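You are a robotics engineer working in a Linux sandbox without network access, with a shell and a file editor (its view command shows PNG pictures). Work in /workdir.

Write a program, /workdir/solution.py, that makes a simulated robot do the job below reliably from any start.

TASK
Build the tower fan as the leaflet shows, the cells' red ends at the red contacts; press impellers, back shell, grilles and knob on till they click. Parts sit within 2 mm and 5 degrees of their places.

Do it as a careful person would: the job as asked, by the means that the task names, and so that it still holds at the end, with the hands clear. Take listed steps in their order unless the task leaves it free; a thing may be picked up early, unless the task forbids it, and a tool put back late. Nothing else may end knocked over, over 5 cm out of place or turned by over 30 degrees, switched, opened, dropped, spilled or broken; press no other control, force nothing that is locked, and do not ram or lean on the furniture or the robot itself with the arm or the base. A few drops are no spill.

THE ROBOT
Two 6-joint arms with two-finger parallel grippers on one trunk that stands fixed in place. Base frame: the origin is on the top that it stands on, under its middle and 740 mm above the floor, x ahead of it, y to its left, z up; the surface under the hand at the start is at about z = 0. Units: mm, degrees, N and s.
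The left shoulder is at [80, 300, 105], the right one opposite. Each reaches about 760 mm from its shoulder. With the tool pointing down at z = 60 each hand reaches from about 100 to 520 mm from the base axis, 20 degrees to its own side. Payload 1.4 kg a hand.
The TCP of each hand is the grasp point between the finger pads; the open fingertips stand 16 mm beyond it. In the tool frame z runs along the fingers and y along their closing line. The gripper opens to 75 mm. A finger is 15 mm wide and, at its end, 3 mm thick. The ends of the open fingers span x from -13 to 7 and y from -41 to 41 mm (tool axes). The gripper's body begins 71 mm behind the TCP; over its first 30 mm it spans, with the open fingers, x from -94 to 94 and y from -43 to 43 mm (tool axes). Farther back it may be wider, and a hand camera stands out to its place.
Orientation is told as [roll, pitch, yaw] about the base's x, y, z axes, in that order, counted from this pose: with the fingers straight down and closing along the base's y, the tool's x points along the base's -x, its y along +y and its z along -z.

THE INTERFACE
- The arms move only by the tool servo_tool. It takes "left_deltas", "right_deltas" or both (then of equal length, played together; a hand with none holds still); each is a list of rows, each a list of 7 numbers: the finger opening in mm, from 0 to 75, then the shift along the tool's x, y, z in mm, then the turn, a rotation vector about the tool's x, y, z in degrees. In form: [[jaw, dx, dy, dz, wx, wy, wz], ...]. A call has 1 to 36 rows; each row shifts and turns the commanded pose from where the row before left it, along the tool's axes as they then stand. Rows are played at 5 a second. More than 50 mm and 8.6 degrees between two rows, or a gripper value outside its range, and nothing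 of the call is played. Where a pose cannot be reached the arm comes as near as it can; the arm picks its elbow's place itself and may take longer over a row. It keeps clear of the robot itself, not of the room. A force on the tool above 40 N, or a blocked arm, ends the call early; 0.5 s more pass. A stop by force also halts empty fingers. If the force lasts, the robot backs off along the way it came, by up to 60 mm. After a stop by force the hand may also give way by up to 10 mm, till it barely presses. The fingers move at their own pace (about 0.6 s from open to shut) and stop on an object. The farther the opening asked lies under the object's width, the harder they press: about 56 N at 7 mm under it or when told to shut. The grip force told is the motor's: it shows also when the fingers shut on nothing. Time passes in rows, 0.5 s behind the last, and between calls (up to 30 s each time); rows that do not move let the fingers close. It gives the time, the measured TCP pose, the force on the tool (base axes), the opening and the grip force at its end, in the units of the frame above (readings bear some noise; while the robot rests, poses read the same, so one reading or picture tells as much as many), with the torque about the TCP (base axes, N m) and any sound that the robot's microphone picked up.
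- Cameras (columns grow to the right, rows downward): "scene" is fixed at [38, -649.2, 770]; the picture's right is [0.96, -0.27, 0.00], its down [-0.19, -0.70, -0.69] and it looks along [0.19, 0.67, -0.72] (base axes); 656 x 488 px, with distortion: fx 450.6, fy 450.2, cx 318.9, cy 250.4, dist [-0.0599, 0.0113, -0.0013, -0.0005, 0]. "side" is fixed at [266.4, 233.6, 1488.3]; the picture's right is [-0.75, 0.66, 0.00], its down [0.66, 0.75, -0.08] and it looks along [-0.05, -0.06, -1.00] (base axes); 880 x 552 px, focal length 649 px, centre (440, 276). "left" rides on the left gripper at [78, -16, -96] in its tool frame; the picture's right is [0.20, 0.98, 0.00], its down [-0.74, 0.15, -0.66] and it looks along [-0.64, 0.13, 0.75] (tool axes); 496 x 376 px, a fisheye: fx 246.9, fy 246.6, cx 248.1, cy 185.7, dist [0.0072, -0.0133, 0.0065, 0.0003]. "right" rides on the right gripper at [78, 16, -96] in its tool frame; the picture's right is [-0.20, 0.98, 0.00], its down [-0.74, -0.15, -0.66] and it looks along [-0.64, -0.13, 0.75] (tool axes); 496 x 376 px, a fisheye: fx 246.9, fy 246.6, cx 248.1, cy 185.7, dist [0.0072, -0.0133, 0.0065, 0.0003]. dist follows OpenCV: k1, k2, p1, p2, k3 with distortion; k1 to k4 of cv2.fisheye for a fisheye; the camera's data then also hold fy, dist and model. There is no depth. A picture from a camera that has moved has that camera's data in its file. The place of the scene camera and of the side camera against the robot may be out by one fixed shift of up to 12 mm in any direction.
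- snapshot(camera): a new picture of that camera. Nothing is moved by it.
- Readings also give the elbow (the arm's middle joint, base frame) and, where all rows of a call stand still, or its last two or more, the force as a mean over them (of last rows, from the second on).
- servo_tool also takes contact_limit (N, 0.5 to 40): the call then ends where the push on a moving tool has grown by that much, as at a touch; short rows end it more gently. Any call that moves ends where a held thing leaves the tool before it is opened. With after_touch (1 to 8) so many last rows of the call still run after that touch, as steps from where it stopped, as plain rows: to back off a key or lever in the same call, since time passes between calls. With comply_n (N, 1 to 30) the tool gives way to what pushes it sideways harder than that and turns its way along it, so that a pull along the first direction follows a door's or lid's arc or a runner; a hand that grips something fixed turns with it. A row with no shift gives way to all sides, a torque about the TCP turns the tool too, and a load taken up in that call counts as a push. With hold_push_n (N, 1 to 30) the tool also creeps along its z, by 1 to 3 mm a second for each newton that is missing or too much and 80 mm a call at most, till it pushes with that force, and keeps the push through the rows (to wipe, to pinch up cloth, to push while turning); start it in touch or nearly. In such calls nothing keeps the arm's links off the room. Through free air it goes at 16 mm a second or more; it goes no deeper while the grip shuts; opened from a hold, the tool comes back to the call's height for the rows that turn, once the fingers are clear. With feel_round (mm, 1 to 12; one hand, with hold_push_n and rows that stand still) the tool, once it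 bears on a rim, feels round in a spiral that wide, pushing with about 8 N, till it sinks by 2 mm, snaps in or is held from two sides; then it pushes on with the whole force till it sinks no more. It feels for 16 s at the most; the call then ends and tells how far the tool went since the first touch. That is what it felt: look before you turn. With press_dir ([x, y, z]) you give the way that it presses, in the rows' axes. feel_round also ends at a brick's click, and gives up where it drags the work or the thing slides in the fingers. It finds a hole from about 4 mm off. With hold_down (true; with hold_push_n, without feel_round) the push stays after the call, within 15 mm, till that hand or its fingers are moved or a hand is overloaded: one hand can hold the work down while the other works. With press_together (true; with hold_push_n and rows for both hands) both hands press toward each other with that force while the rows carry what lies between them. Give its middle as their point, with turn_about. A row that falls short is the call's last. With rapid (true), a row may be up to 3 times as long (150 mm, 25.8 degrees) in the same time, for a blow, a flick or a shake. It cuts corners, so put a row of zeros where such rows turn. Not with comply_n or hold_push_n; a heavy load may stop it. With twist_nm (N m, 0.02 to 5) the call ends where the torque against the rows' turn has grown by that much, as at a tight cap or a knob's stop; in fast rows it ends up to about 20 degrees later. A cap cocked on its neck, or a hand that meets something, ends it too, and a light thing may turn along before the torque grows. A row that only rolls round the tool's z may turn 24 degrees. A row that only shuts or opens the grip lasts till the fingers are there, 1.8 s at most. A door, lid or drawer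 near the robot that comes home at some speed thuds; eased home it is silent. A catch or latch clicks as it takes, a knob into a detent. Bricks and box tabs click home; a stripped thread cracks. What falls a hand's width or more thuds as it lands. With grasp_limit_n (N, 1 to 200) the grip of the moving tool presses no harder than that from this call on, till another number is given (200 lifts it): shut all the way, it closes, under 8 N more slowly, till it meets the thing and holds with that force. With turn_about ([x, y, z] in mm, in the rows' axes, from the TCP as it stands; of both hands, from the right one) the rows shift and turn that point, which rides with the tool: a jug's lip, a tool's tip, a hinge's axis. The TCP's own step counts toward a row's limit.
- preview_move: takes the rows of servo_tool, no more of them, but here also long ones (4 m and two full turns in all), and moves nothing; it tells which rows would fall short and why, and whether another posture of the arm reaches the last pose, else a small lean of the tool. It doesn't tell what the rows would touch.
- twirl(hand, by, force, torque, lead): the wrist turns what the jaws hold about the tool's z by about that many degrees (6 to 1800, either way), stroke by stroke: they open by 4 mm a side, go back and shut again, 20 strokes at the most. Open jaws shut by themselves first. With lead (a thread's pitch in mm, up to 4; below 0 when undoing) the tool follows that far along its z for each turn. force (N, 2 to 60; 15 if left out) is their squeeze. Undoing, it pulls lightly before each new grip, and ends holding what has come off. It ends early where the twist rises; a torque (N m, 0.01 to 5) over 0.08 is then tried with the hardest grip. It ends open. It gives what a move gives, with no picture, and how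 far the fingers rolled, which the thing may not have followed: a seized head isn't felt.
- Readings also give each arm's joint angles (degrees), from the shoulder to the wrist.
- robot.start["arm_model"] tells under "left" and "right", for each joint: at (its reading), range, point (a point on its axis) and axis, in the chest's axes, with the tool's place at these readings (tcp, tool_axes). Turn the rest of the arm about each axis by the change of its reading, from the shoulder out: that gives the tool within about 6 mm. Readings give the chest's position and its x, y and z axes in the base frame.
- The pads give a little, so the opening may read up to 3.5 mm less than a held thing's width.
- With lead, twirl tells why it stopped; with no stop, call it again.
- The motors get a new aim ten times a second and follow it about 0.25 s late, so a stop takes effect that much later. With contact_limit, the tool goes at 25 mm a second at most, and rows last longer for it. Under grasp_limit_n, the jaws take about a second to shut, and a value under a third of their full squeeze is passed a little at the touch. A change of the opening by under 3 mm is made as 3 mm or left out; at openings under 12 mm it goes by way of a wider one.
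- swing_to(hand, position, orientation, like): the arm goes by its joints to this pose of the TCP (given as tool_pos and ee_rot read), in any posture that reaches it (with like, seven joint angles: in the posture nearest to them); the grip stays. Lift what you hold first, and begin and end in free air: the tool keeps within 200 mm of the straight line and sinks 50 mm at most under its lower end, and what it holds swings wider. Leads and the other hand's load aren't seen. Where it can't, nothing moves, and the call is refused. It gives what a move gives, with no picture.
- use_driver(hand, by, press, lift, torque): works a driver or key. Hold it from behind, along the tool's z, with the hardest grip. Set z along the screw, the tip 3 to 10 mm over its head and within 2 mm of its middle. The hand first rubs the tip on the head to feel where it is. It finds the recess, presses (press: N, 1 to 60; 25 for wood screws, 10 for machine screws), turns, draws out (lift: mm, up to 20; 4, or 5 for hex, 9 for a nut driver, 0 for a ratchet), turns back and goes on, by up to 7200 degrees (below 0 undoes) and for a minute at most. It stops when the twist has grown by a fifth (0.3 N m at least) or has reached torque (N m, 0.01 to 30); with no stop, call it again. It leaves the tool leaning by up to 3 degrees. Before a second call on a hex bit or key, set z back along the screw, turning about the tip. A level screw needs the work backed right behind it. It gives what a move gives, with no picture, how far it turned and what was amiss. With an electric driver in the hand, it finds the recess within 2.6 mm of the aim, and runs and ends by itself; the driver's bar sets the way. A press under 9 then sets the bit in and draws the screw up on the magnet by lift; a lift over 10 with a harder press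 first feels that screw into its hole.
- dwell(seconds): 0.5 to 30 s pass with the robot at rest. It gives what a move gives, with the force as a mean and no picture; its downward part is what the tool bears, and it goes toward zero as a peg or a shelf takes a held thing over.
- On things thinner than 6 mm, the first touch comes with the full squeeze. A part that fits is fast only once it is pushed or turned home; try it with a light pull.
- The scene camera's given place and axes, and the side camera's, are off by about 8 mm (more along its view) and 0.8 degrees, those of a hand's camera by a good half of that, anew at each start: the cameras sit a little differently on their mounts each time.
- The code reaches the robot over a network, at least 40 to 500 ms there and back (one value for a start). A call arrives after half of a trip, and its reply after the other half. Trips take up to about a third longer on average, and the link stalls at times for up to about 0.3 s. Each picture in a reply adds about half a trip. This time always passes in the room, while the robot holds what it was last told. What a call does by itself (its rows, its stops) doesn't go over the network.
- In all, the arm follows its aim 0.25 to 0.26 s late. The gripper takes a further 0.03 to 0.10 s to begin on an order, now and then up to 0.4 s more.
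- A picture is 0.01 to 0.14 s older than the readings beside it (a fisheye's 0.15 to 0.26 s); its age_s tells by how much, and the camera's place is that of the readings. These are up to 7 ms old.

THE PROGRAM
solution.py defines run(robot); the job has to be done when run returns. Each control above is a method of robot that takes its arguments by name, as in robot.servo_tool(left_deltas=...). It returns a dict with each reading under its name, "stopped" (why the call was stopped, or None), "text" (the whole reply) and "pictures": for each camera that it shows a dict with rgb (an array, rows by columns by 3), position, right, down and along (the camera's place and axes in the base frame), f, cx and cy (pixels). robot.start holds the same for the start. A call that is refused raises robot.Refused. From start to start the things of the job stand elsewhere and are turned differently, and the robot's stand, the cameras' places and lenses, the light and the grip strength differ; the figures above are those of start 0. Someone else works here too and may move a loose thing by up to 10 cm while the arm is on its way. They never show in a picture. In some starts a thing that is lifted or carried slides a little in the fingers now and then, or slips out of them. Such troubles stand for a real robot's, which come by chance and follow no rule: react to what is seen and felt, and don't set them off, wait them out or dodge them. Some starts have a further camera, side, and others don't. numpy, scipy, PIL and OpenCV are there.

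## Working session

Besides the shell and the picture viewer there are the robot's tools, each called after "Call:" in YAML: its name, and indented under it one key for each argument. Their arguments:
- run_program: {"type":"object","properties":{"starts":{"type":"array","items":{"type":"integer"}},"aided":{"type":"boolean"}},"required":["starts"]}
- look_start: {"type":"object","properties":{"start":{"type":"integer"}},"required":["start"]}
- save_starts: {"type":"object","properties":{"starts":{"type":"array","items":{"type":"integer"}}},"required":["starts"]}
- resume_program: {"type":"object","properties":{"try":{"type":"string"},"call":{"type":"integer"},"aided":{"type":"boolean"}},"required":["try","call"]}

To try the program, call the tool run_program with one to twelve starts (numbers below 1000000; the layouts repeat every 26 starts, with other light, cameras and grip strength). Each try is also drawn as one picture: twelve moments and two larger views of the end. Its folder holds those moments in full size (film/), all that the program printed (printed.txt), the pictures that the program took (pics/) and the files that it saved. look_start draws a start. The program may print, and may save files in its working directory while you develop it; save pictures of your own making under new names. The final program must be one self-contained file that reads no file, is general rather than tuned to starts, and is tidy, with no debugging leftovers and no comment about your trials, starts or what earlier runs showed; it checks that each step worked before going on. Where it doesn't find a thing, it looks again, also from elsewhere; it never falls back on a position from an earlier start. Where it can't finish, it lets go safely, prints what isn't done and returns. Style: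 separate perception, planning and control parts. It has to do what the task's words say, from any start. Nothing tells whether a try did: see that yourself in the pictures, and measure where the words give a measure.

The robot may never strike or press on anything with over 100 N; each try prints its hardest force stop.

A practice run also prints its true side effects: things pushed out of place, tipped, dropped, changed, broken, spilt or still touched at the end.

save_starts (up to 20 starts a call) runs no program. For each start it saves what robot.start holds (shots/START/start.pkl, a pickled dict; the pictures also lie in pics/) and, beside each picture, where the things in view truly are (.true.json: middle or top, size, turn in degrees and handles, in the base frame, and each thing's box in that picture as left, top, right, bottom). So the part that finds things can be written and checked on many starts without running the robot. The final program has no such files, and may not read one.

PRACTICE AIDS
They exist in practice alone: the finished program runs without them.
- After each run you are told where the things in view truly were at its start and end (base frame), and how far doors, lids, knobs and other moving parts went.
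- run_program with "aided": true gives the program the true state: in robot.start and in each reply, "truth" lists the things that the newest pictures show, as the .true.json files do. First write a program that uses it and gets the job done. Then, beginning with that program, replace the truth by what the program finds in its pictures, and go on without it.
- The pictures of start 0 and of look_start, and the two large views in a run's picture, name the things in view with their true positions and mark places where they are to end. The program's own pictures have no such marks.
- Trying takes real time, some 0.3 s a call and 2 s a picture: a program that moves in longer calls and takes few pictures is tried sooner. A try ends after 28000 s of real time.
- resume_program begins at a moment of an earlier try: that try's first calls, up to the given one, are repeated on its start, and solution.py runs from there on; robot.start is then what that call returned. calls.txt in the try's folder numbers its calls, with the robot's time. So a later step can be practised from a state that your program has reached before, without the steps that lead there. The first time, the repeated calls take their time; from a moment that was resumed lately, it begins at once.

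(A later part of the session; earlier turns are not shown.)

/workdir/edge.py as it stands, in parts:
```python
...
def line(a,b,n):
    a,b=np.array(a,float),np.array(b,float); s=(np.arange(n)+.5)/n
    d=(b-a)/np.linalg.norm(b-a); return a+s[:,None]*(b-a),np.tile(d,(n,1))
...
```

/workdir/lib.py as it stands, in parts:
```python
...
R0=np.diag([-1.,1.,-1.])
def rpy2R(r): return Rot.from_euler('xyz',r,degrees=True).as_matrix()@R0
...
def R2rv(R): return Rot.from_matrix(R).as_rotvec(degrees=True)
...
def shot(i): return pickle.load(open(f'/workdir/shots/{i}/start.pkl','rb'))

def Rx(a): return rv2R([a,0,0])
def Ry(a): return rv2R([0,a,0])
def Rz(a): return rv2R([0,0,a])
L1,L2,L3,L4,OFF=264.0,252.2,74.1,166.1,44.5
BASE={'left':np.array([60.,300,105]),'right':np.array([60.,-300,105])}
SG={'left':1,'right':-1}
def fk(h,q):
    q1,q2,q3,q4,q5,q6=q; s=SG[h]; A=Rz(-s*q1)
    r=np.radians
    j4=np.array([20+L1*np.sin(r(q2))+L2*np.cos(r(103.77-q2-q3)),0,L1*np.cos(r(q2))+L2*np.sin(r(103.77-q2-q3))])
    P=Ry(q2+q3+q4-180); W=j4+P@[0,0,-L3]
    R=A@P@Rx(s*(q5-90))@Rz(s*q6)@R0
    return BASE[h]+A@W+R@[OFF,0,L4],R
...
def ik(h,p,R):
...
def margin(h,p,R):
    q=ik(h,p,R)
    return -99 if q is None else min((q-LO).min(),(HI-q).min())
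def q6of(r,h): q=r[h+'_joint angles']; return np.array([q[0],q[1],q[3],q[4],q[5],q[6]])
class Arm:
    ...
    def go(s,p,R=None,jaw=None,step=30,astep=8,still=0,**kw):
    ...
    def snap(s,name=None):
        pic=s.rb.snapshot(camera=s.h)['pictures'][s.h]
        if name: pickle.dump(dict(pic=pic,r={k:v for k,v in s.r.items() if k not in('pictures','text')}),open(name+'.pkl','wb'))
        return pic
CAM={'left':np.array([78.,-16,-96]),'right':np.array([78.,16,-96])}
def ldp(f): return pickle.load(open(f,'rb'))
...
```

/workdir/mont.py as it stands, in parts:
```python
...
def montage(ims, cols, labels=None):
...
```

View /workdir/v/a.png

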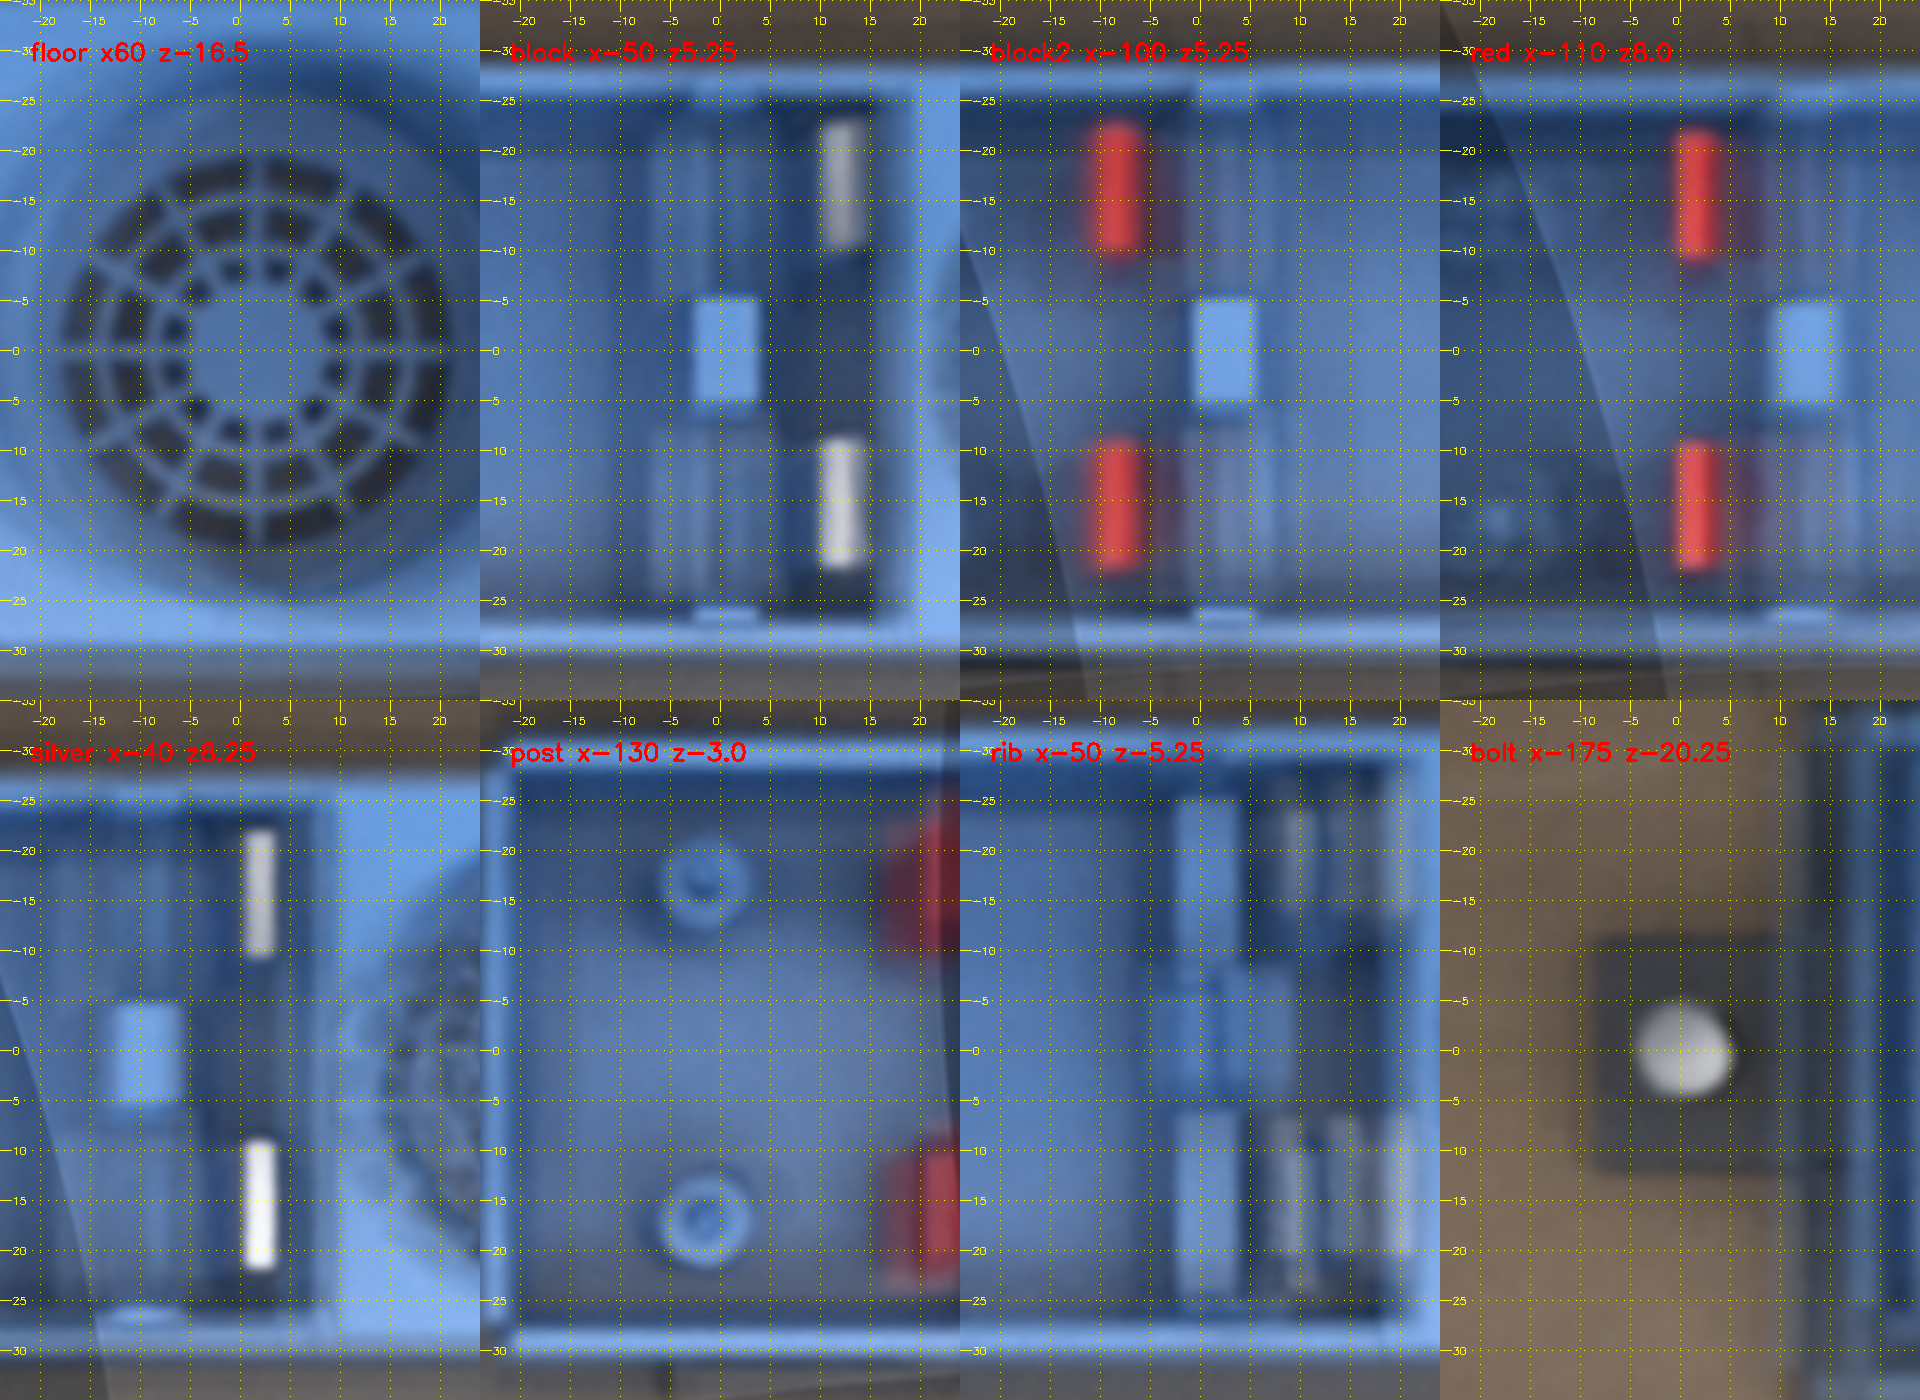

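```bash
cd /workdir
cat > fkfit.py <<'E'
from edge import *; import lib,glob
data=[]
for i in range(26):
    s=shot(i)
    for h in('left','right'): data.append((h,q6of(s,h),np.array(s[h+'_tool_pos']),rpy2R(s[h+'_ee_rot'])))
for f in glob.glob('runs/00[456]*/*.pkl'):
    s=ldp(f)['r']
    for h in('left','right'):
        if abs(s[h+'_tool_pos'][0]-397.6)>1: data.append((h,q6of(s,h),np.array(s[h+'_tool_pos']),rpy2R(s[h+'_ee_rot'])))
def fkp(h,q,x):
    q1,q2,q3,q4,q5,q6=q; s=SG[h]; A=Rz(-s*q1); r=np.radians
    L1,L2,a,L3,L4,OFF,b,c,d,e=x
    j4=np.array([20+L1*np.sin(r(q2))+L2*np.cos(r(a-q2-q3)),0,L1*np.cos(r(q2))+L2*np.sin(r(a-q2-q3))])
    P=Ry(q2+q3+q4-180+e); W=j4+P@[b,0,-L3]
    R=A@P@Rx(s*(q5-90))@Rz(s*q6)@R0
    return BASE[h]+A@W+R@[OFF,c,L4]+[0,0,d],R
def f(x): return np.concatenate([np.r_[fkp(h,q,x)[0]-p,5*R2rv(fkp(h,q,x)[1]@R.T)] for h,q,p,R in data])
r=least_squares(f,[264,252.2,103.77,74.1,166.1,44.5,0,0,0,0]); print(np.round(r.x,3),r.fun.reshape(-1,6).std(0),len(data))
A=[]
for i in range(21):
  for h in('left','right'):
    m=shot(i)['arm_model'][h]; P=np.array(m['point']); q=m['at']; ax=np.array(m['axis']); d=P[4]-P[3]; d1=P[3]-P[1]; R=np.array(m['tool_axes']).T
    Pm=Rz(-SG[h]*q[0])@Ry(q[1]+q[3]+q[4]-180)
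    A.append([np.linalg.norm(d1),np.degrees(np.arctan2(d1[0],d1[2]))-q[1],np.linalg.norm(d),np.degrees(np.arctan2(d[2],d[0]))+q[1]+q[3],*(Pm.T@(P[5]-P[4])),*(Pm.T@(P[6]-P[4])),*(R.T@(m['tcp']-P[6]))])
print(np.round(np.mean(A,0),3))
E
python3 fkfit.py
```

```text
[ 2.63865e+02  2.52114e+02  1.03768e+02  7.44750e+01  1.65933e+02
  4.39980e+01  1.15000e-01 -1.90000e-02  2.37000e-01 -9.00000e-03] [0.21290889 0.22582035 0.24047722 0.20204362 0.26968027 0.27008267] 154
[ 2.64031e+02 -4.00000e-03  2.52246e+02  1.03759e+02  3.94890e+01
  3.00000e-03 -7.39890e+01 -1.50000e-02 -9.00000e-03 -1.09299e+02
  4.39890e+01  7.00000e-03  1.30987e+02]
```

```bash
cd /workdir; sed -i 's/L1,L2,L3,L4,OFF=264.0,252.2,74.1,166.1,44.5/L1,L2,L3,L4,OFF=264.0,252.24,74.0,166.3,44.0/; s/103.77/103.76/g' lib.py
cat >> lib.py <<'E'
def jac(h,q):
    p,R=fk(h,q); J=np.zeros((6,6))
    for i in range(6):
        p1,R1=fk(h,q+.01*np.eye(6)[i]); J[:3,i]=(p1-p)/.01; J[3:,i]=R2rv(R1@R.T)/.01
    return J
def qfine(r,h):
    q=q6of(r,h); p,R=fk(h,q); J=jac(h,q); w=np.r_[[1/.1]*3,[1/.04]*3]
    e=np.r_[r[h+'_tool_pos']-p,R2rv(rpy2R(r[h+'_ee_rot'])@R.T)]
    return q+np.linalg.lstsq(np.vstack([J*w[:,None],np.eye(6)/.035]),np.r_[e*w,np.zeros(6)],rcond=None)[0]
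def jrows(a,qs):
    out=[]
    for q in qs:
        p,R=fk(a.h,q); out+=a.rows(p,R,a.jaw,49,8.5)
    return out
E
cat > solution.py <<'E'
import os,sys,time
sys.path.insert(0,'/workdir')
from lib import *
def run(robot):
    L=Arm(robot,'left'); Rr=Arm(robot,'right'); A=[L,Rr]
    L.go([280,150,100],Rz(-90)@R0); Rr.go([280,-150,100],Rz(90)@R0)
    q0=[ik(a.h,a.p,a.R) for a in A]
    log=[]
    def play(tag,offs):
        rows={a.h+'_deltas':jrows(a,[q+o for o in offs]) for a,q in zip(A,q0)}
        r=robot.servo_tool(**rows)
        log.append(dict(tag=tag,offs=offs,q0=q0,r={k:v for k,v in r.items() if k not in('text','pictures')}))
    B=np.array([.35,1.3,1.4,.8,.7,.45]); Z=np.zeros(6)
    for k in range(30): play('up',[Z+k*.1]*2)
    for k in range(40): play('down',[Z+2.9-k*.1]*2)
    rng=np.random.default_rng(0)
    for k in range(12):
        c=rng.uniform(-1,1,6)
        amp=np.linspace(2.2,.5,8) if k<6 else np.linspace(2.0,.6,6)
        n=1 if k<6 else 2
        play('dither',[c+B*a*(-1)**i for i,a in enumerate(amp) for _ in range(n)]+[c]*1)
    for k in range(12):
        c=rng.uniform(-5,5,6)
        play('big',[c]); play('still',[c]*3)
    pickle.dump(log,open('log.pkl','wb'))
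E
```

```text
(no output)
```

Call:
run_program:
  starts: [1,2]

```text
start 1: the program ran to its end; ended at 169 s after 108 calls; force stops 0; side effects: none; picture: runs/007_start1/film.png
truly, at the start (base frame, mm): tower fan motor middle [121.0, -31.0, 20.0], turned 117.0 degrees; air duct middle [48.0, -460.0, 13.0], turned -143.0 degrees; tower fan motor middle [269.0, 387.0, 20.0], turned 143.0 degrees; air duct middle [2.0, -127.0, 13.0], turned -74.0 degrees; tower fan motor middle [173.0, 303.0, 20.0], turned 160.0 degrees; air duct middle [354.0, -259.0, 13.0], turned 75.0 degrees; red-tipped cell middle [352.0, 201.0, 17.0], turned 100.0 degrees; red-tipped cell middle [466.0, 309.0, 9.0], turned -69.0 degrees; control board middle [344.0, -342.0, 26.0], turned -172.0 degrees; impeller middle [124.0, 165.0, 7.0], turned -2.0 degrees; impeller middle [264.0, 291.0, 7.0], turned 180.0 degrees; impeller middle [364.0, 331.0, 7.0], turned -113.0 degrees; tower fan back shell middle [345.0, -4.0, 21.0], turned 94.0 degrees; speed knob middle [433.0, -494.0, 8.0], turned 3.0 degrees; inlet grille middle [212.0, -304.0, 6.0], turned 162.0 degrees; inlet grille middle [174.0, -447.0, 6.0], turned 16.0 degrees
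truly, at the end (base frame, mm): tower fan motor middle [121.0, -31.0, 20.0], turned 117.0 degrees; air duct middle [48.0, -460.0, 13.0], turned -143.0 degrees; tower fan motor middle [269.0, 387.0, 20.0], turned 143.0 degrees; air duct middle [2.0, -127.0, 13.0], turned -74.0 degrees; tower fan motor middle [173.0, 303.0, 20.0], turned 160.0 degrees; air duct middle [354.0, -259.0, 13.0], turned 75.0 degrees; red-tipped cell middle [352.0, 201.0, 17.0], turned 100.0 degrees; red-tipped cell middle [466.0, 309.0, 9.0], turned -69.0 degrees; control board middle [344.0, -342.0, 26.0], turned -172.0 degrees; impeller middle [124.0, 165.0, 7.0], turned -2.0 degrees; impeller middle [264.0, 291.0, 7.0], turned 180.0 degrees; impeller middle [364.0, 331.0, 7.0], turned -113.0 degrees; tower fan back shell middle [345.0, -4.0, 21.0], turned 94.0 degrees; speed knob middle [433.0, -494.0, 8.0], turned 3.0 degrees; inlet grille middle [212.0, -304.0, 6.0], turned 162.0 degrees; inlet grille middle [174.0, -447.0, 6.0], turned 16.0 degrees

start 2: the program ran to its end; ended at 163 s after 108 calls; force stops 0; side effects: none; picture: runs/007_start2/film.png
truly, at the start (base frame, mm): tower fan motor middle [174.0, 50.0, 20.0], turned -50.0 degrees; air duct middle [304.0, -420.0, 13.0], turned 173.0 degrees; tower fan motor middle [149.0, 631.0, 20.0], turned 79.0 degrees; air duct middle [201.0, -216.0, 13.0], turned -153.0 degrees; tower fan motor middle [410.0, 333.0, 20.0], turned 58.0 degrees; air duct middle [150.0, -104.0, 13.0], turned 72.0 degrees; red-tipped cell middle [329.0, 352.0, 9.0], turned 118.0 degrees; red-tipped cell middle [409.0, 479.0, 9.0], turned 92.0 degrees; control board middle [134.0, -25.0, 26.0], turned 114.0 degrees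; impeller middle [154.0, 227.0, 7.0], turned -84.0 degrees; impeller middle [618.0, 383.0, 7.0], turned 93.0 degrees; impeller middle [238.0, 436.0, 7.0], turned 39.0 degrees; tower fan back shell middle [434.0, 83.0, 21.0], turned -91.0 degrees; speed knob middle [508.0, -176.0, 8.0], turned -63.0 degrees; inlet grille middle [424.0, -206.0, 6.0], turned -173.0 degrees; inlet grille middle [334.0, -134.0, 6.0], turned 85.0 degrees
truly, at the end (base frame, mm): tower fan motor middle [174.0, 50.0, 20.0], turned -50.0 degrees; air duct middle [304.0, -420.0, 13.0], turned 173.0 degrees; tower fan motor middle [149.0, 631.0, 20.0], turned 79.0 degrees; air duct middle [201.0, -216.0, 13.0], turned -153.0 degrees; tower fan motor middle [410.0, 333.0, 20.0], turned 58.0 degrees; air duct middle [150.0, -104.0, 13.0], turned 72.0 degrees; red-tipped cell middle [329.0, 352.0, 9.0], turned 118.0 degrees; red-tipped cell middle [409.0, 479.0, 9.0], turned 92.0 degrees; control board middle [134.0, -25.0, 26.0], turned 114.0 degrees; impeller middle [154.0, 227.0, 7.0], turned -84.0 degrees; impeller middle [618.0, 383.0, 7.0], turned 93.0 degrees; impeller middle [238.0, 436.0, 7.0], turned 39.0 degrees; tower fan back shell middle [434.0, 83.0, 21.0], turned -91.0 degrees; speed knob middle [508.0, -176.0, 8.0], turned -63.0 degrees; inlet grille middle [424.0, -206.0, 6.0], turned -173.0 degrees; inlet grille middle [334.0, -134.0, 6.0], turned 85.0 degrees
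```

```bash
cd /workdir; ls -l --time-style=full-iso runs/*/log.pkl runs/00[78]*/solution.py; cat > plot.py <<'E'
import cv2,numpy as np
COL=[(200,0,0),(0,0,220),(0,150,0),(150,0,150),(0,140,200),(0,0,0),(150,150,0)]
def plot(series,title='',w=480,h=300,lines=True):
    im=np.full((h,w,3),255,np.uint8)
    X=np.concatenate([np.array(s[0],float) for s in series]); Y=np.concatenate([np.array(s[1],float) for s in series])
    x0,x1,y0,y1=X.min(),X.max()+1e-6,Y.min(),Y.max()+1e-6
    f=lambda x,y:(int(45+(x-x0)/(x1-x0)*(w-55)),int(h-20-(y-y0)/(y1-y0)*(h-45)))
    def ticks(a,b):
        s=10**np.floor(np.log10((b-a)/2.5)); s*=1 if (b-a)/s<8 else 2 if (b-a)/s<16 else 5
        return np.arange(np.ceil(a/s)*s,b,s)
    for y in ticks(y0,y1): cv2.line(im,f(x0,y),f(x1,y),(220,220,220)); cv2.putText(im,f'{round(y,3):g}',(2,f(x0,y)[1]+4),0,.4,(0,0,0))
    for x in ticks(x0,x1): cv2.line(im,f(x,y0),f(x,y1),(220,220,220)); cv2.putText(im,f'{round(x,3):g}',(f(x,y0)[0]-8,h-5),0,.4,(0,0,0))
    for k,s in enumerate(series):
        P=[f(x,y) for x,y in zip(*s)]
        for i,p in enumerate(P):
            cv2.circle(im,p,2,COL[k%7],-1)
            if i and lines: cv2.line(im,P[i-1],p,COL[k%7],1,cv2.LINE_AA)
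    cv2.putText(im,title,(50,14),0,.5,(0,0,0)); return im
E
cat > an1.py <<'E'
from lib import *; from plot import *; from mont import *; import glob
np.set_printoptions(precision=2,suppress=True,linewidth=150)
S=[[] for _ in range(6)]; S2=[[] for _ in range(6)]
for f in sorted(glob.glob('runs/00[78]*/log.pkl')):
    log=ldp(f)
    for k,h in enumerate(('left','right')):
        q=np.array([qfine(l['r'],h)-l['q0'][k] for l in log]); c=np.array([l['offs'][-1] for l in log])
        for j in range(6): S[j].append((c[:70,j],q[:70,j])); S2[j].append((np.arange(36),(q-c)[70:,j]))
        print(f,h,'dither',(q-c)[70:76].mean(0),(q-c)[70:76].std(0),(q-c)[76:82].mean(0),(q-c)[76:82].std(0))
        # stiffness
        W=np.array([l['r'][h+'_ft_force']+l['r'][h+'_torque'] for l in log]); tau=np.array([jac(h,l['q0'][k]+qq).T@(w*[1e-3*57.3,1e-3*57.3,1e-3*57.3,1,1,1]) for l,qq,w in zip(log,q,W)])
        print('  k Nm/rad',np.array([np.polyfit(np.radians(q-c)[:70,j],tau[:70,j],1) for j in range(6)]).T)
cv2.imwrite('v/a.png',montage([plot(S[j],f'J{j+1}',600,400) for j in range(6)]+[plot(S2[j],f'J{j+1} err',600,400) for j in range(6)],3))
E
python3 an1.py
```

```text
-rw-r--r-- 1 agent agent 135542 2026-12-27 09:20:13.658472668 +0000 runs/007_start1/log.pkl
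-rw-r--r-- 1 agent agent   1067 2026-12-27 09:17:43.130202282 +0000 runs/007_start1/solution.py
-rw-r--r-- 1 agent agent 135542 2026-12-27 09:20:05.202552549 +0000 runs/007_start2/log.pkl
-rw-r--r-- 1 agent agent   1067 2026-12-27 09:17:43.012107158 +0000 runs/007_start2/solution.py
runs/007_start1/log.pkl left dither [ 0.19 -0.3   0.24  0.06  0.15  0.07] [0.2  0.13 0.22 0.09 0.09 0.1 ] [-0.04  0.09  0.37 -0.07 -0.03  0.01] [0.07 0.18 0.22 0.16 0.06 0.04]
  k Nm/rad [[ 31.97  33.22  56.26  -6.54 -16.22   9.27]
 [ -0.06  -0.05  -0.24  -0.08  -0.05  -0.02]]
runs/007_start1/log.pkl right dither [-0.03 -0.17 -0.02  0.06 -0.   -0.15] [0.13 0.18 0.16 0.04 0.07 0.24] [-0.03  0.03  0.14  0.04 -0.11 -0.04] [0.13 0.1  0.15 0.1  0.05 0.09]
  k Nm/rad [[ 34.6   35.41  58.96   4.11 -20.64  10.82]
 [  0.02  -0.18  -0.23  -0.16  -0.08  -0.02]]
runs/007_start2/log.pkl left dither [ 0.05 -0.07 -0.15  0.16  0.02  0.11] [0.09 0.22 0.23 0.16 0.06 0.26] [-0.08 -0.1   0.31  0.12 -0.11  0.03] [0.17 0.31 0.44 0.22 0.08 0.13]
  k Nm/rad [[ 26.46  38.09  52.44  -2.19 -22.21   8.09]
 [ -0.04  -0.14  -0.05  -0.11  -0.01  -0.05]]
runs/007_start2/log.pkl right dither [-0.04 -0.3   0.35 -0.16 -0.01 -0.04] [0.12 0.2  0.31 0.18 0.04 0.19] [-0.11  0.02  0.32  0.03 -0.06 -0.04] [0.11 0.11 0.34 0.16 0.02 0.14]
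  k Nm/rad [[ 31.48  30.21  50.6    2.97 -17.37   8.  ]
 [  0.08  -0.13  -0.11  -0.13  -0.09  -0.01]]
```

View /workdir/v/a.png

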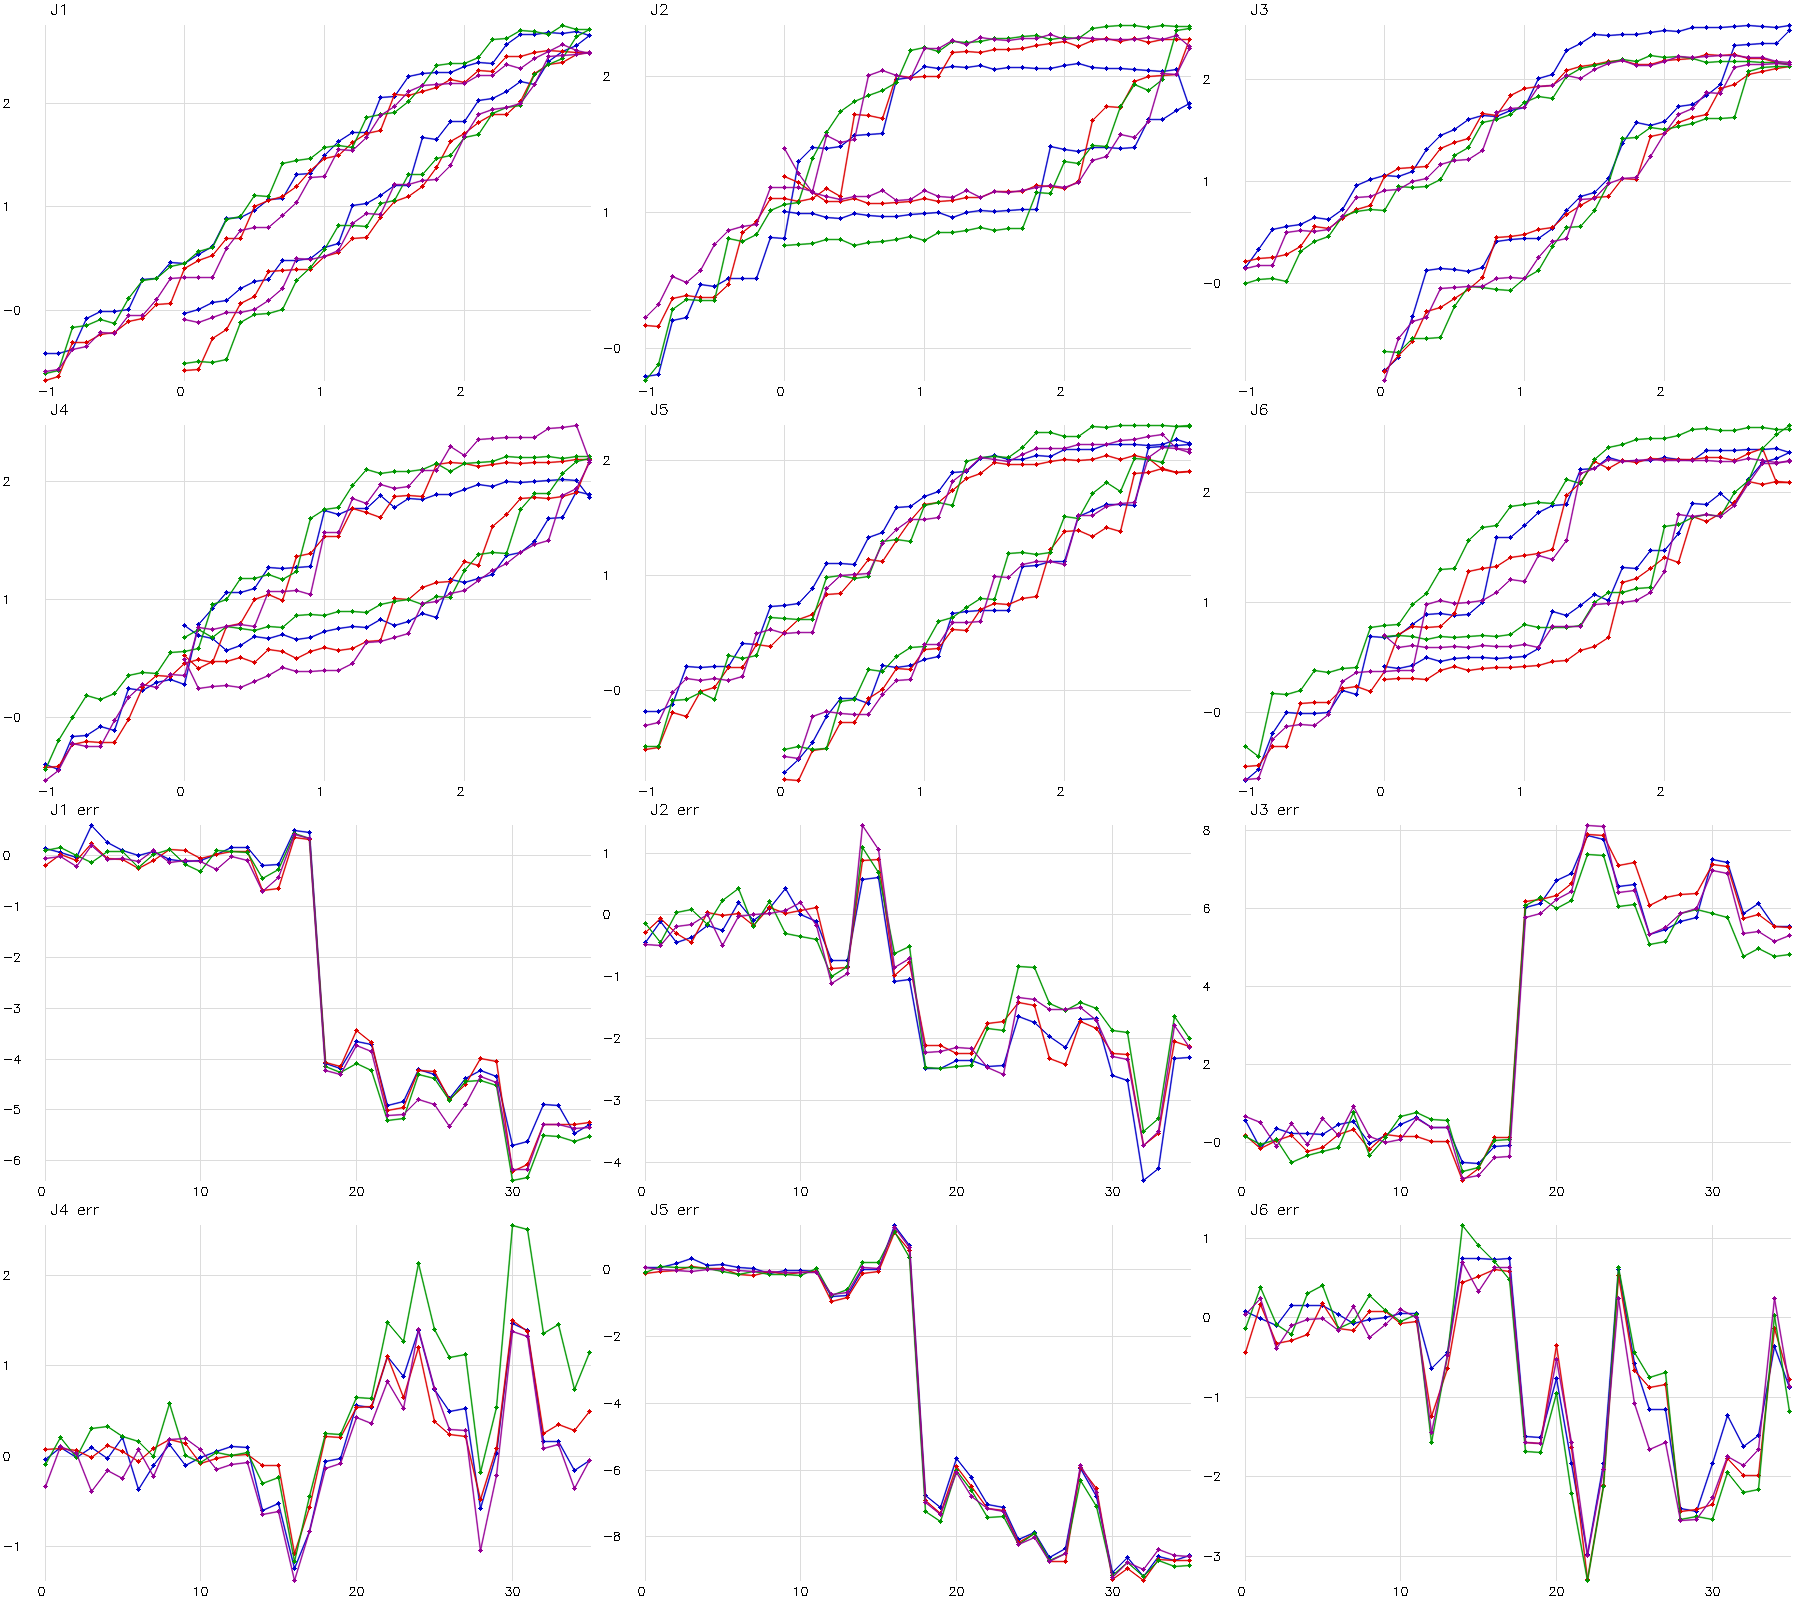

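```bash
cd /workdir; python3 - <<'E'
from lib import *
for i,l in enumerate(ldp('runs/007_start1/log.pkl')):
    for k,v in l['r'].items():
        if 'reach' in k or (k=='stopped' and v) or 'clear' in k: print(i,k,v)
s=shot(3); b=s['pictures']['side']
E
cat > solution.py <<'E'
import os,sys,time
sys.path.insert(0,'/workdir')
from lib import *
def run(robot):
    L=Arm(robot,'left'); Rr=Arm(robot,'right'); A=[L,Rr]
    L.go([280,200,110],Rz(-70)@R0); Rr.go([280,-200,110],Rz(70)@R0)
    q0=[ik(a.h,a.p,a.R) for a in A]
    log=[]
    def play(tag,offs):
        rows={a.h+'_deltas':jrows(a,[q+o for o in offs]) for a,q in zip(A,q0)}
        r=robot.servo_tool(**rows)
        log.append(dict(tag=tag,offs=offs,q0=q0,r={k:v for k,v in r.items() if k not in('text','pictures')}))
        return [qfine(r,a.h)-q for a,q in zip(A,q0)]
    B=np.array([.45,1.1,.85,.7,.7,.55]); Z=np.zeros(6)
    rng=np.random.default_rng(0)
    for k in range(10):
        c=rng.uniform(-.5,.5,6); play('fast',[c-2*B-1.5]*2+[c]*2)
    for k in range(10):
        c=rng.uniform(-.5,.5,6); play('ramp',[c-2*B-1.5]*2+[c-1.5,c-.7,c]+[c])
    c=c-B
    for k in range(14):
        play('stiff',[c+B*rng.uniform(-.7,.7,6)]*5)
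    q=play('x',[c-2*B-1.5]*2+[c]*2); c=np.mean(q,0)
    for k in range(16):
        amp=1+.1*k
        q=play('pulse',[c+B*amp,c]); c=np.mean(q,0)
    pickle.dump(log,open('log.pkl','wb'))
    # calibration views
    yc=robot.start['truth'][12]['centre'][1]-25; xc=285 if yc>20 else 250
    for a,sg in ((L,1),(Rr,-1)):
        n=0; b=Rr if a is L else L
        b.go([250,-sg*330,130],R0)
        while n<24:
            tgt=np.array([xc,yc+rng.uniform(-110,110),25]); phi=np.degrees(np.arctan2(tgt[1]-sg*300,tgt[0]-60))
            R=Rz(phi)@Ry(rng.uniform(-25,10))@Rx(rng.uniform(-15,15))@Rz(rng.uniform(-100,100))@R0
            d=R@np.array([-.5+rng.uniform(0,.3),sg*.13,.85]); p=tgt-d/np.linalg.norm(d)*rng.uniform(150,200)-R@CAM[a.h]
            if p[2]<90 or margin(a.h,p,R)<5 or p[0]>400 or (p+R@CAM[a.h])[2]<130: continue
            if n%4==3:
                continue_=0
            q1=ik(a.h,a.p,a.R); q2=ik(a.h,p,R); m=int(np.ceil(abs(q2-q1).max()/7))+1
            path=[q1+(q2-q1)*t for t in np.linspace(0,1,m+1)[1:]]
            if min(fk(a.h,q)[0][2] for q in path)<85 or m>16: continue
            a.r=robot.servo_tool(**{a.h+'_deltas':jrows(a,path+[q2]*2)}); a.r['dir']=q2-q1; a.r['qc']=q2; a.snap(f'cal_{a.h}{n}'); n+=1
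            if n%4==3:
                a.r=robot.servo_tool(**{a.h+'_deltas':jrows(a,[q2+3.5*np.sign(q2-q1)]*2+[q2]*3)}); a.r['dir']=q1-q2; a.r['qc']=q2; a.snap(f'cal_{a.h}{n}'); n+=1
E
```

```text
88 stopped stopped in row 2 (left hand): the arm was blocked (arm near the other arm); the commanded pose is now the measured one
```

Call:
run_program:
  starts: [1,8]
  aided: true

```text
start 1: the program ran to its end; ended at 250 s after 151 calls; force stops 0; side effects: none; picture: runs/008_start1/film.png
truly, at the start (base frame, mm): tower fan motor middle [121.0, -31.0, 20.0], turned 117.0 degrees; air duct middle [48.0, -460.0, 13.0], turned -143.0 degrees; tower fan motor middle [269.0, 387.0, 20.0], turned 143.0 degrees; air duct middle [2.0, -127.0, 13.0], turned -74.0 degrees; tower fan motor middle [173.0, 303.0, 20.0], turned 160.0 degrees; air duct middle [354.0, -259.0, 13.0], turned 75.0 degrees; red-tipped cell middle [352.0, 201.0, 17.0], turned 100.0 degrees; red-tipped cell middle [466.0, 309.0, 9.0], turned -69.0 degrees; control board middle [344.0, -342.0, 26.0], turned -172.0 degrees; impeller middle [124.0, 165.0, 7.0], turned -2.0 degrees; impeller middle [264.0, 291.0, 7.0], turned 180.0 degrees; impeller middle [364.0, 331.0, 7.0], turned -113.0 degrees; tower fan back shell middle [345.0, -4.0, 21.0], turned 94.0 degrees; speed knob middle [433.0, -494.0, 8.0], turned 3.0 degrees; inlet grille middle [212.0, -304.0, 6.0], turned 162.0 degrees; inlet grille middle [174.0, -447.0, 6.0], turned 16.0 degrees
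truly, at the end (base frame, mm): tower fan motor middle [121.0, -31.0, 20.0], turned 117.0 degrees; air duct middle [48.0, -460.0, 13.0], turned -143.0 degrees; tower fan motor middle [269.0, 387.0, 20.0], turned 143.0 degrees; air duct middle [2.0, -127.0, 13.0], turned -74.0 degrees; tower fan motor middle [173.0, 303.0, 20.0], turned 160.0 degrees; air duct middle [354.0, -259.0, 13.0], turned 75.0 degrees; red-tipped cell middle [352.0, 201.0, 17.0], turned 100.0 degrees; red-tipped cell middle [466.0, 309.0, 9.0], turned -69.0 degrees; control board middle [344.0, -342.0, 26.0], turned -172.0 degrees; impeller middle [124.0, 165.0, 7.0], turned -2.0 degrees; impeller middle [264.0, 291.0, 7.0], turned 180.0 degrees; impeller middle [364.0, 331.0, 7.0], turned -113.0 degrees; tower fan back shell middle [341.0, -61.0, 21.0], turned 94.0 degrees; speed knob middle [433.0, -494.0, 8.0], turned 3.0 degrees; inlet grille middle [212.0, -304.0, 6.0], turned 162.0 degrees; inlet grille middle [174.0, -447.0, 6.0], turned 16.0 degrees

start 8: the program ran to its end; ended at 224 s after 151 calls; force stops 0; side effects: none; picture: runs/008_start8/film.png
truly, at the start (base frame, mm): tower fan motor middle [46.0, 123.0, 20.0], turned -24.0 degrees; air duct middle [127.0, -160.0, 13.0], turned -166.0 degrees; tower fan motor middle [178.0, 154.0, 20.0], turned -121.0 degrees; air duct middle [244.0, -335.0, 13.0], turned -69.0 degrees; tower fan motor middle [271.0, 340.0, 20.0], turned 31.0 degrees; air duct middle [449.0, -236.0, 13.0], turned 15.0 degrees; red-tipped cell middle [404.0, 188.0, 9.0], turned 26.0 degrees; red-tipped cell middle [541.0, 317.0, 9.0], turned -2.0 degrees; control board middle [462.0, 42.0, 26.0], turned -171.0 degrees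; impeller middle [307.0, 233.0, 7.0], turned -161.0 degrees; impeller middle [351.0, 299.0, 7.0], turned 159.0 degrees; impeller middle [370.0, 397.0, 7.0], turned 30.0 degrees; tower fan back shell middle [384.0, -15.0, 21.0], turned -88.0 degrees; speed knob middle [277.0, -255.0, 8.0], turned -16.0 degrees; inlet grille middle [146.0, -64.0, 6.0], turned 139.0 degrees; inlet grille middle [518.0, -386.0, 6.0], turned -33.0 degrees
truly, at the end (base frame, mm): tower fan motor middle [46.0, 123.0, 20.0], turned -24.0 degrees; air duct middle [127.0, -160.0, 13.0], turned -166.0 degrees; tower fan motor middle [178.0, 154.0, 20.0], turned -121.0 degrees; air duct middle [244.0, -335.0, 13.0], turned -69.0 degrees; tower fan motor middle [271.0, 340.0, 20.0], turned 31.0 degrees; air duct middle [449.0, -236.0, 13.0], turned 15.0 degrees; red-tipped cell middle [404.0, 188.0, 9.0], turned 26.0 degrees; red-tipped cell middle [541.0, 317.0, 9.0], turned -2.0 degrees; control board middle [462.0, 42.0, 26.0], turned -171.0 degrees; impeller middle [307.0, 233.0, 7.0], turned -161.0 degrees; impeller middle [351.0, 299.0, 7.0], turned 159.0 degrees; impeller middle [370.0, 397.0, 7.0], turned 30.0 degrees; tower fan back shell middle [384.0, -15.0, 21.0], turned -88.0 degrees; speed knob middle [277.0, -255.0, 8.0], turned -16.0 degrees; inlet grille middle [146.0, -64.0, 6.0], turned 139.0 degrees; inlet grille middle [518.0, -386.0, 6.0], turned -33.0 degrees
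```

```bash
cd /workdir; cat > an2.py <<'E'
from lib import *; from plot import *; from mont import *; import glob
np.set_printoptions(precision=2,suppress=True,linewidth=150)
S=[[] for _ in range(6)]; X=[];Y=[]
for f in sorted(glob.glob('runs/008*/log.pkl')):
    log=ldp(f)
    for k,h in enumerate(('left','right')):
        q=np.array([qfine(l['r'],h)-l['q0'][k] for l in log]); c=np.array([l['offs'][-1] for l in log]); e=q-c
        print(f,h,'\n fast',e[:10].mean(0),e[:10].std(0),'\n ramp',e[10:20].mean(0),e[10:20].std(0))
        for j in range(6): S[j].append(((np.array([l['offs'][0] for l in log[35:]])-q[34:-1])[:,j],np.diff(q[34:,j])))
        if h=='left':
            W=np.array([l['r'][h+'_mean force']+l['r'][h+'_torque'] for l in log[20:34]]); X.append(e[20:34]-e[20:34].mean(0)); Y.append(W-W.mean(0)); J=jac(h,log[0]['q0'][k])
A=np.linalg.lstsq(np.vstack(X),np.vstack(Y),rcond=None)[0].T
J=J*np.r_[[.0573]*3,[1]*3][:,None]
print(A); print(J); print(J.T@A*57.3); print(np.linalg.pinv(J[:3].T)@np.diag([80,80,80,10,10,10])/57.3)
cv2.imwrite('v/a.png',montage([plot(S[j],f'J{j+1} pulse',500,300,False) for j in range(6)],3))
E
python3 an2.py
```

```text
runs/008_start1/log.pkl left 
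 fast [-0.3  -0.65 -0.75 -0.65 -0.82 -0.54] [0.24 0.13 0.19 0.17 0.11 0.22] 
 ramp [-0.29 -0.82 -0.77 -0.67 -0.72 -0.45] [0.13 0.14 0.21 0.13 0.08 0.16]
runs/008_start1/log.pkl right 
 fast [-0.41 -0.66 -0.61 -0.69 -0.78 -0.71] [0.09 0.2  0.24 0.13 0.14 0.11] 
 ramp [-0.37 -0.8  -0.64 -0.6  -0.73 -0.62] [0.13 0.13 0.17 0.1  0.11 0.2 ]
runs/008_start8/log.pkl left 
 fast [-0.35 -0.6  -0.8  -0.51 -0.59 -0.61] [0.07 0.11 0.11 0.1  0.09 0.14] 
 ramp [-0.4  -0.84 -0.69 -0.61 -0.58 -0.5 ] [0.06 0.11 0.12 0.14 0.06 0.16]
runs/008_start8/log.pkl right 
 fast [-0.42 -0.74 -0.68 -0.64 -0.73 -0.64] [0.14 0.13 0.11 0.09 0.08 0.16] 
 ramp [-0.44 -0.83 -0.78 -0.53 -0.73 -0.51] [0.11 0.11 0.12 0.1  0.1  0.11]
[[-2.1   1.38 -2.19 -0.46  0.12 -0.19]
 [-0.51 -0.79  1.66  0.53  0.08  0.54]
 [ 0.03 -0.5  -2.66 -0.25  0.28  0.07]
 [ 0.03 -0.01 -0.01  0.06  0.07 -0.06]
 [ 0.09  0.01 -0.02  0.07 -0.12 -0.01]
 [ 0.08  0.   -0.03  0.01 -0.06  0.05]]
[[-0.1   0.   -0.22 -0.21  0.09 -0.04]
 [-0.22 -0.    0.13  0.12  0.14 -0.02]
 [-0.   -0.22 -0.22  0.03  0.03  0.  ]
 [ 0.    0.52  0.52  0.52  0.86  0.  ]
 [ 0.    0.86  0.86  0.86 -0.52  0.  ]
 [-1.   -0.   -0.   -0.   -0.    1.  ]]
[[ 13.89   1.96  -6.92  -4.69   1.75  -8.87]
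 [  4.43   7.15  31.43   8.45  -7.64  -3.09]
 [ 27.64 -16.99  72.4   18.53  -8.61   3.57]
 [ 26.41 -22.45  31.11  14.15  -4.57   4.05]
 [-15.49  -1.11  -1.53   2.49   8.59   1.13]
 [  9.98  -2.42   2.27   1.33  -3.78   3.12]]
[[-1.93  1.46 -1.79 -0.4   0.17 -0.08]
 [-3.36 -0.52  1.05  0.19  0.28 -0.04]
 [ 0.15 -3.89 -2.11  0.27  0.03  0.03]]
```

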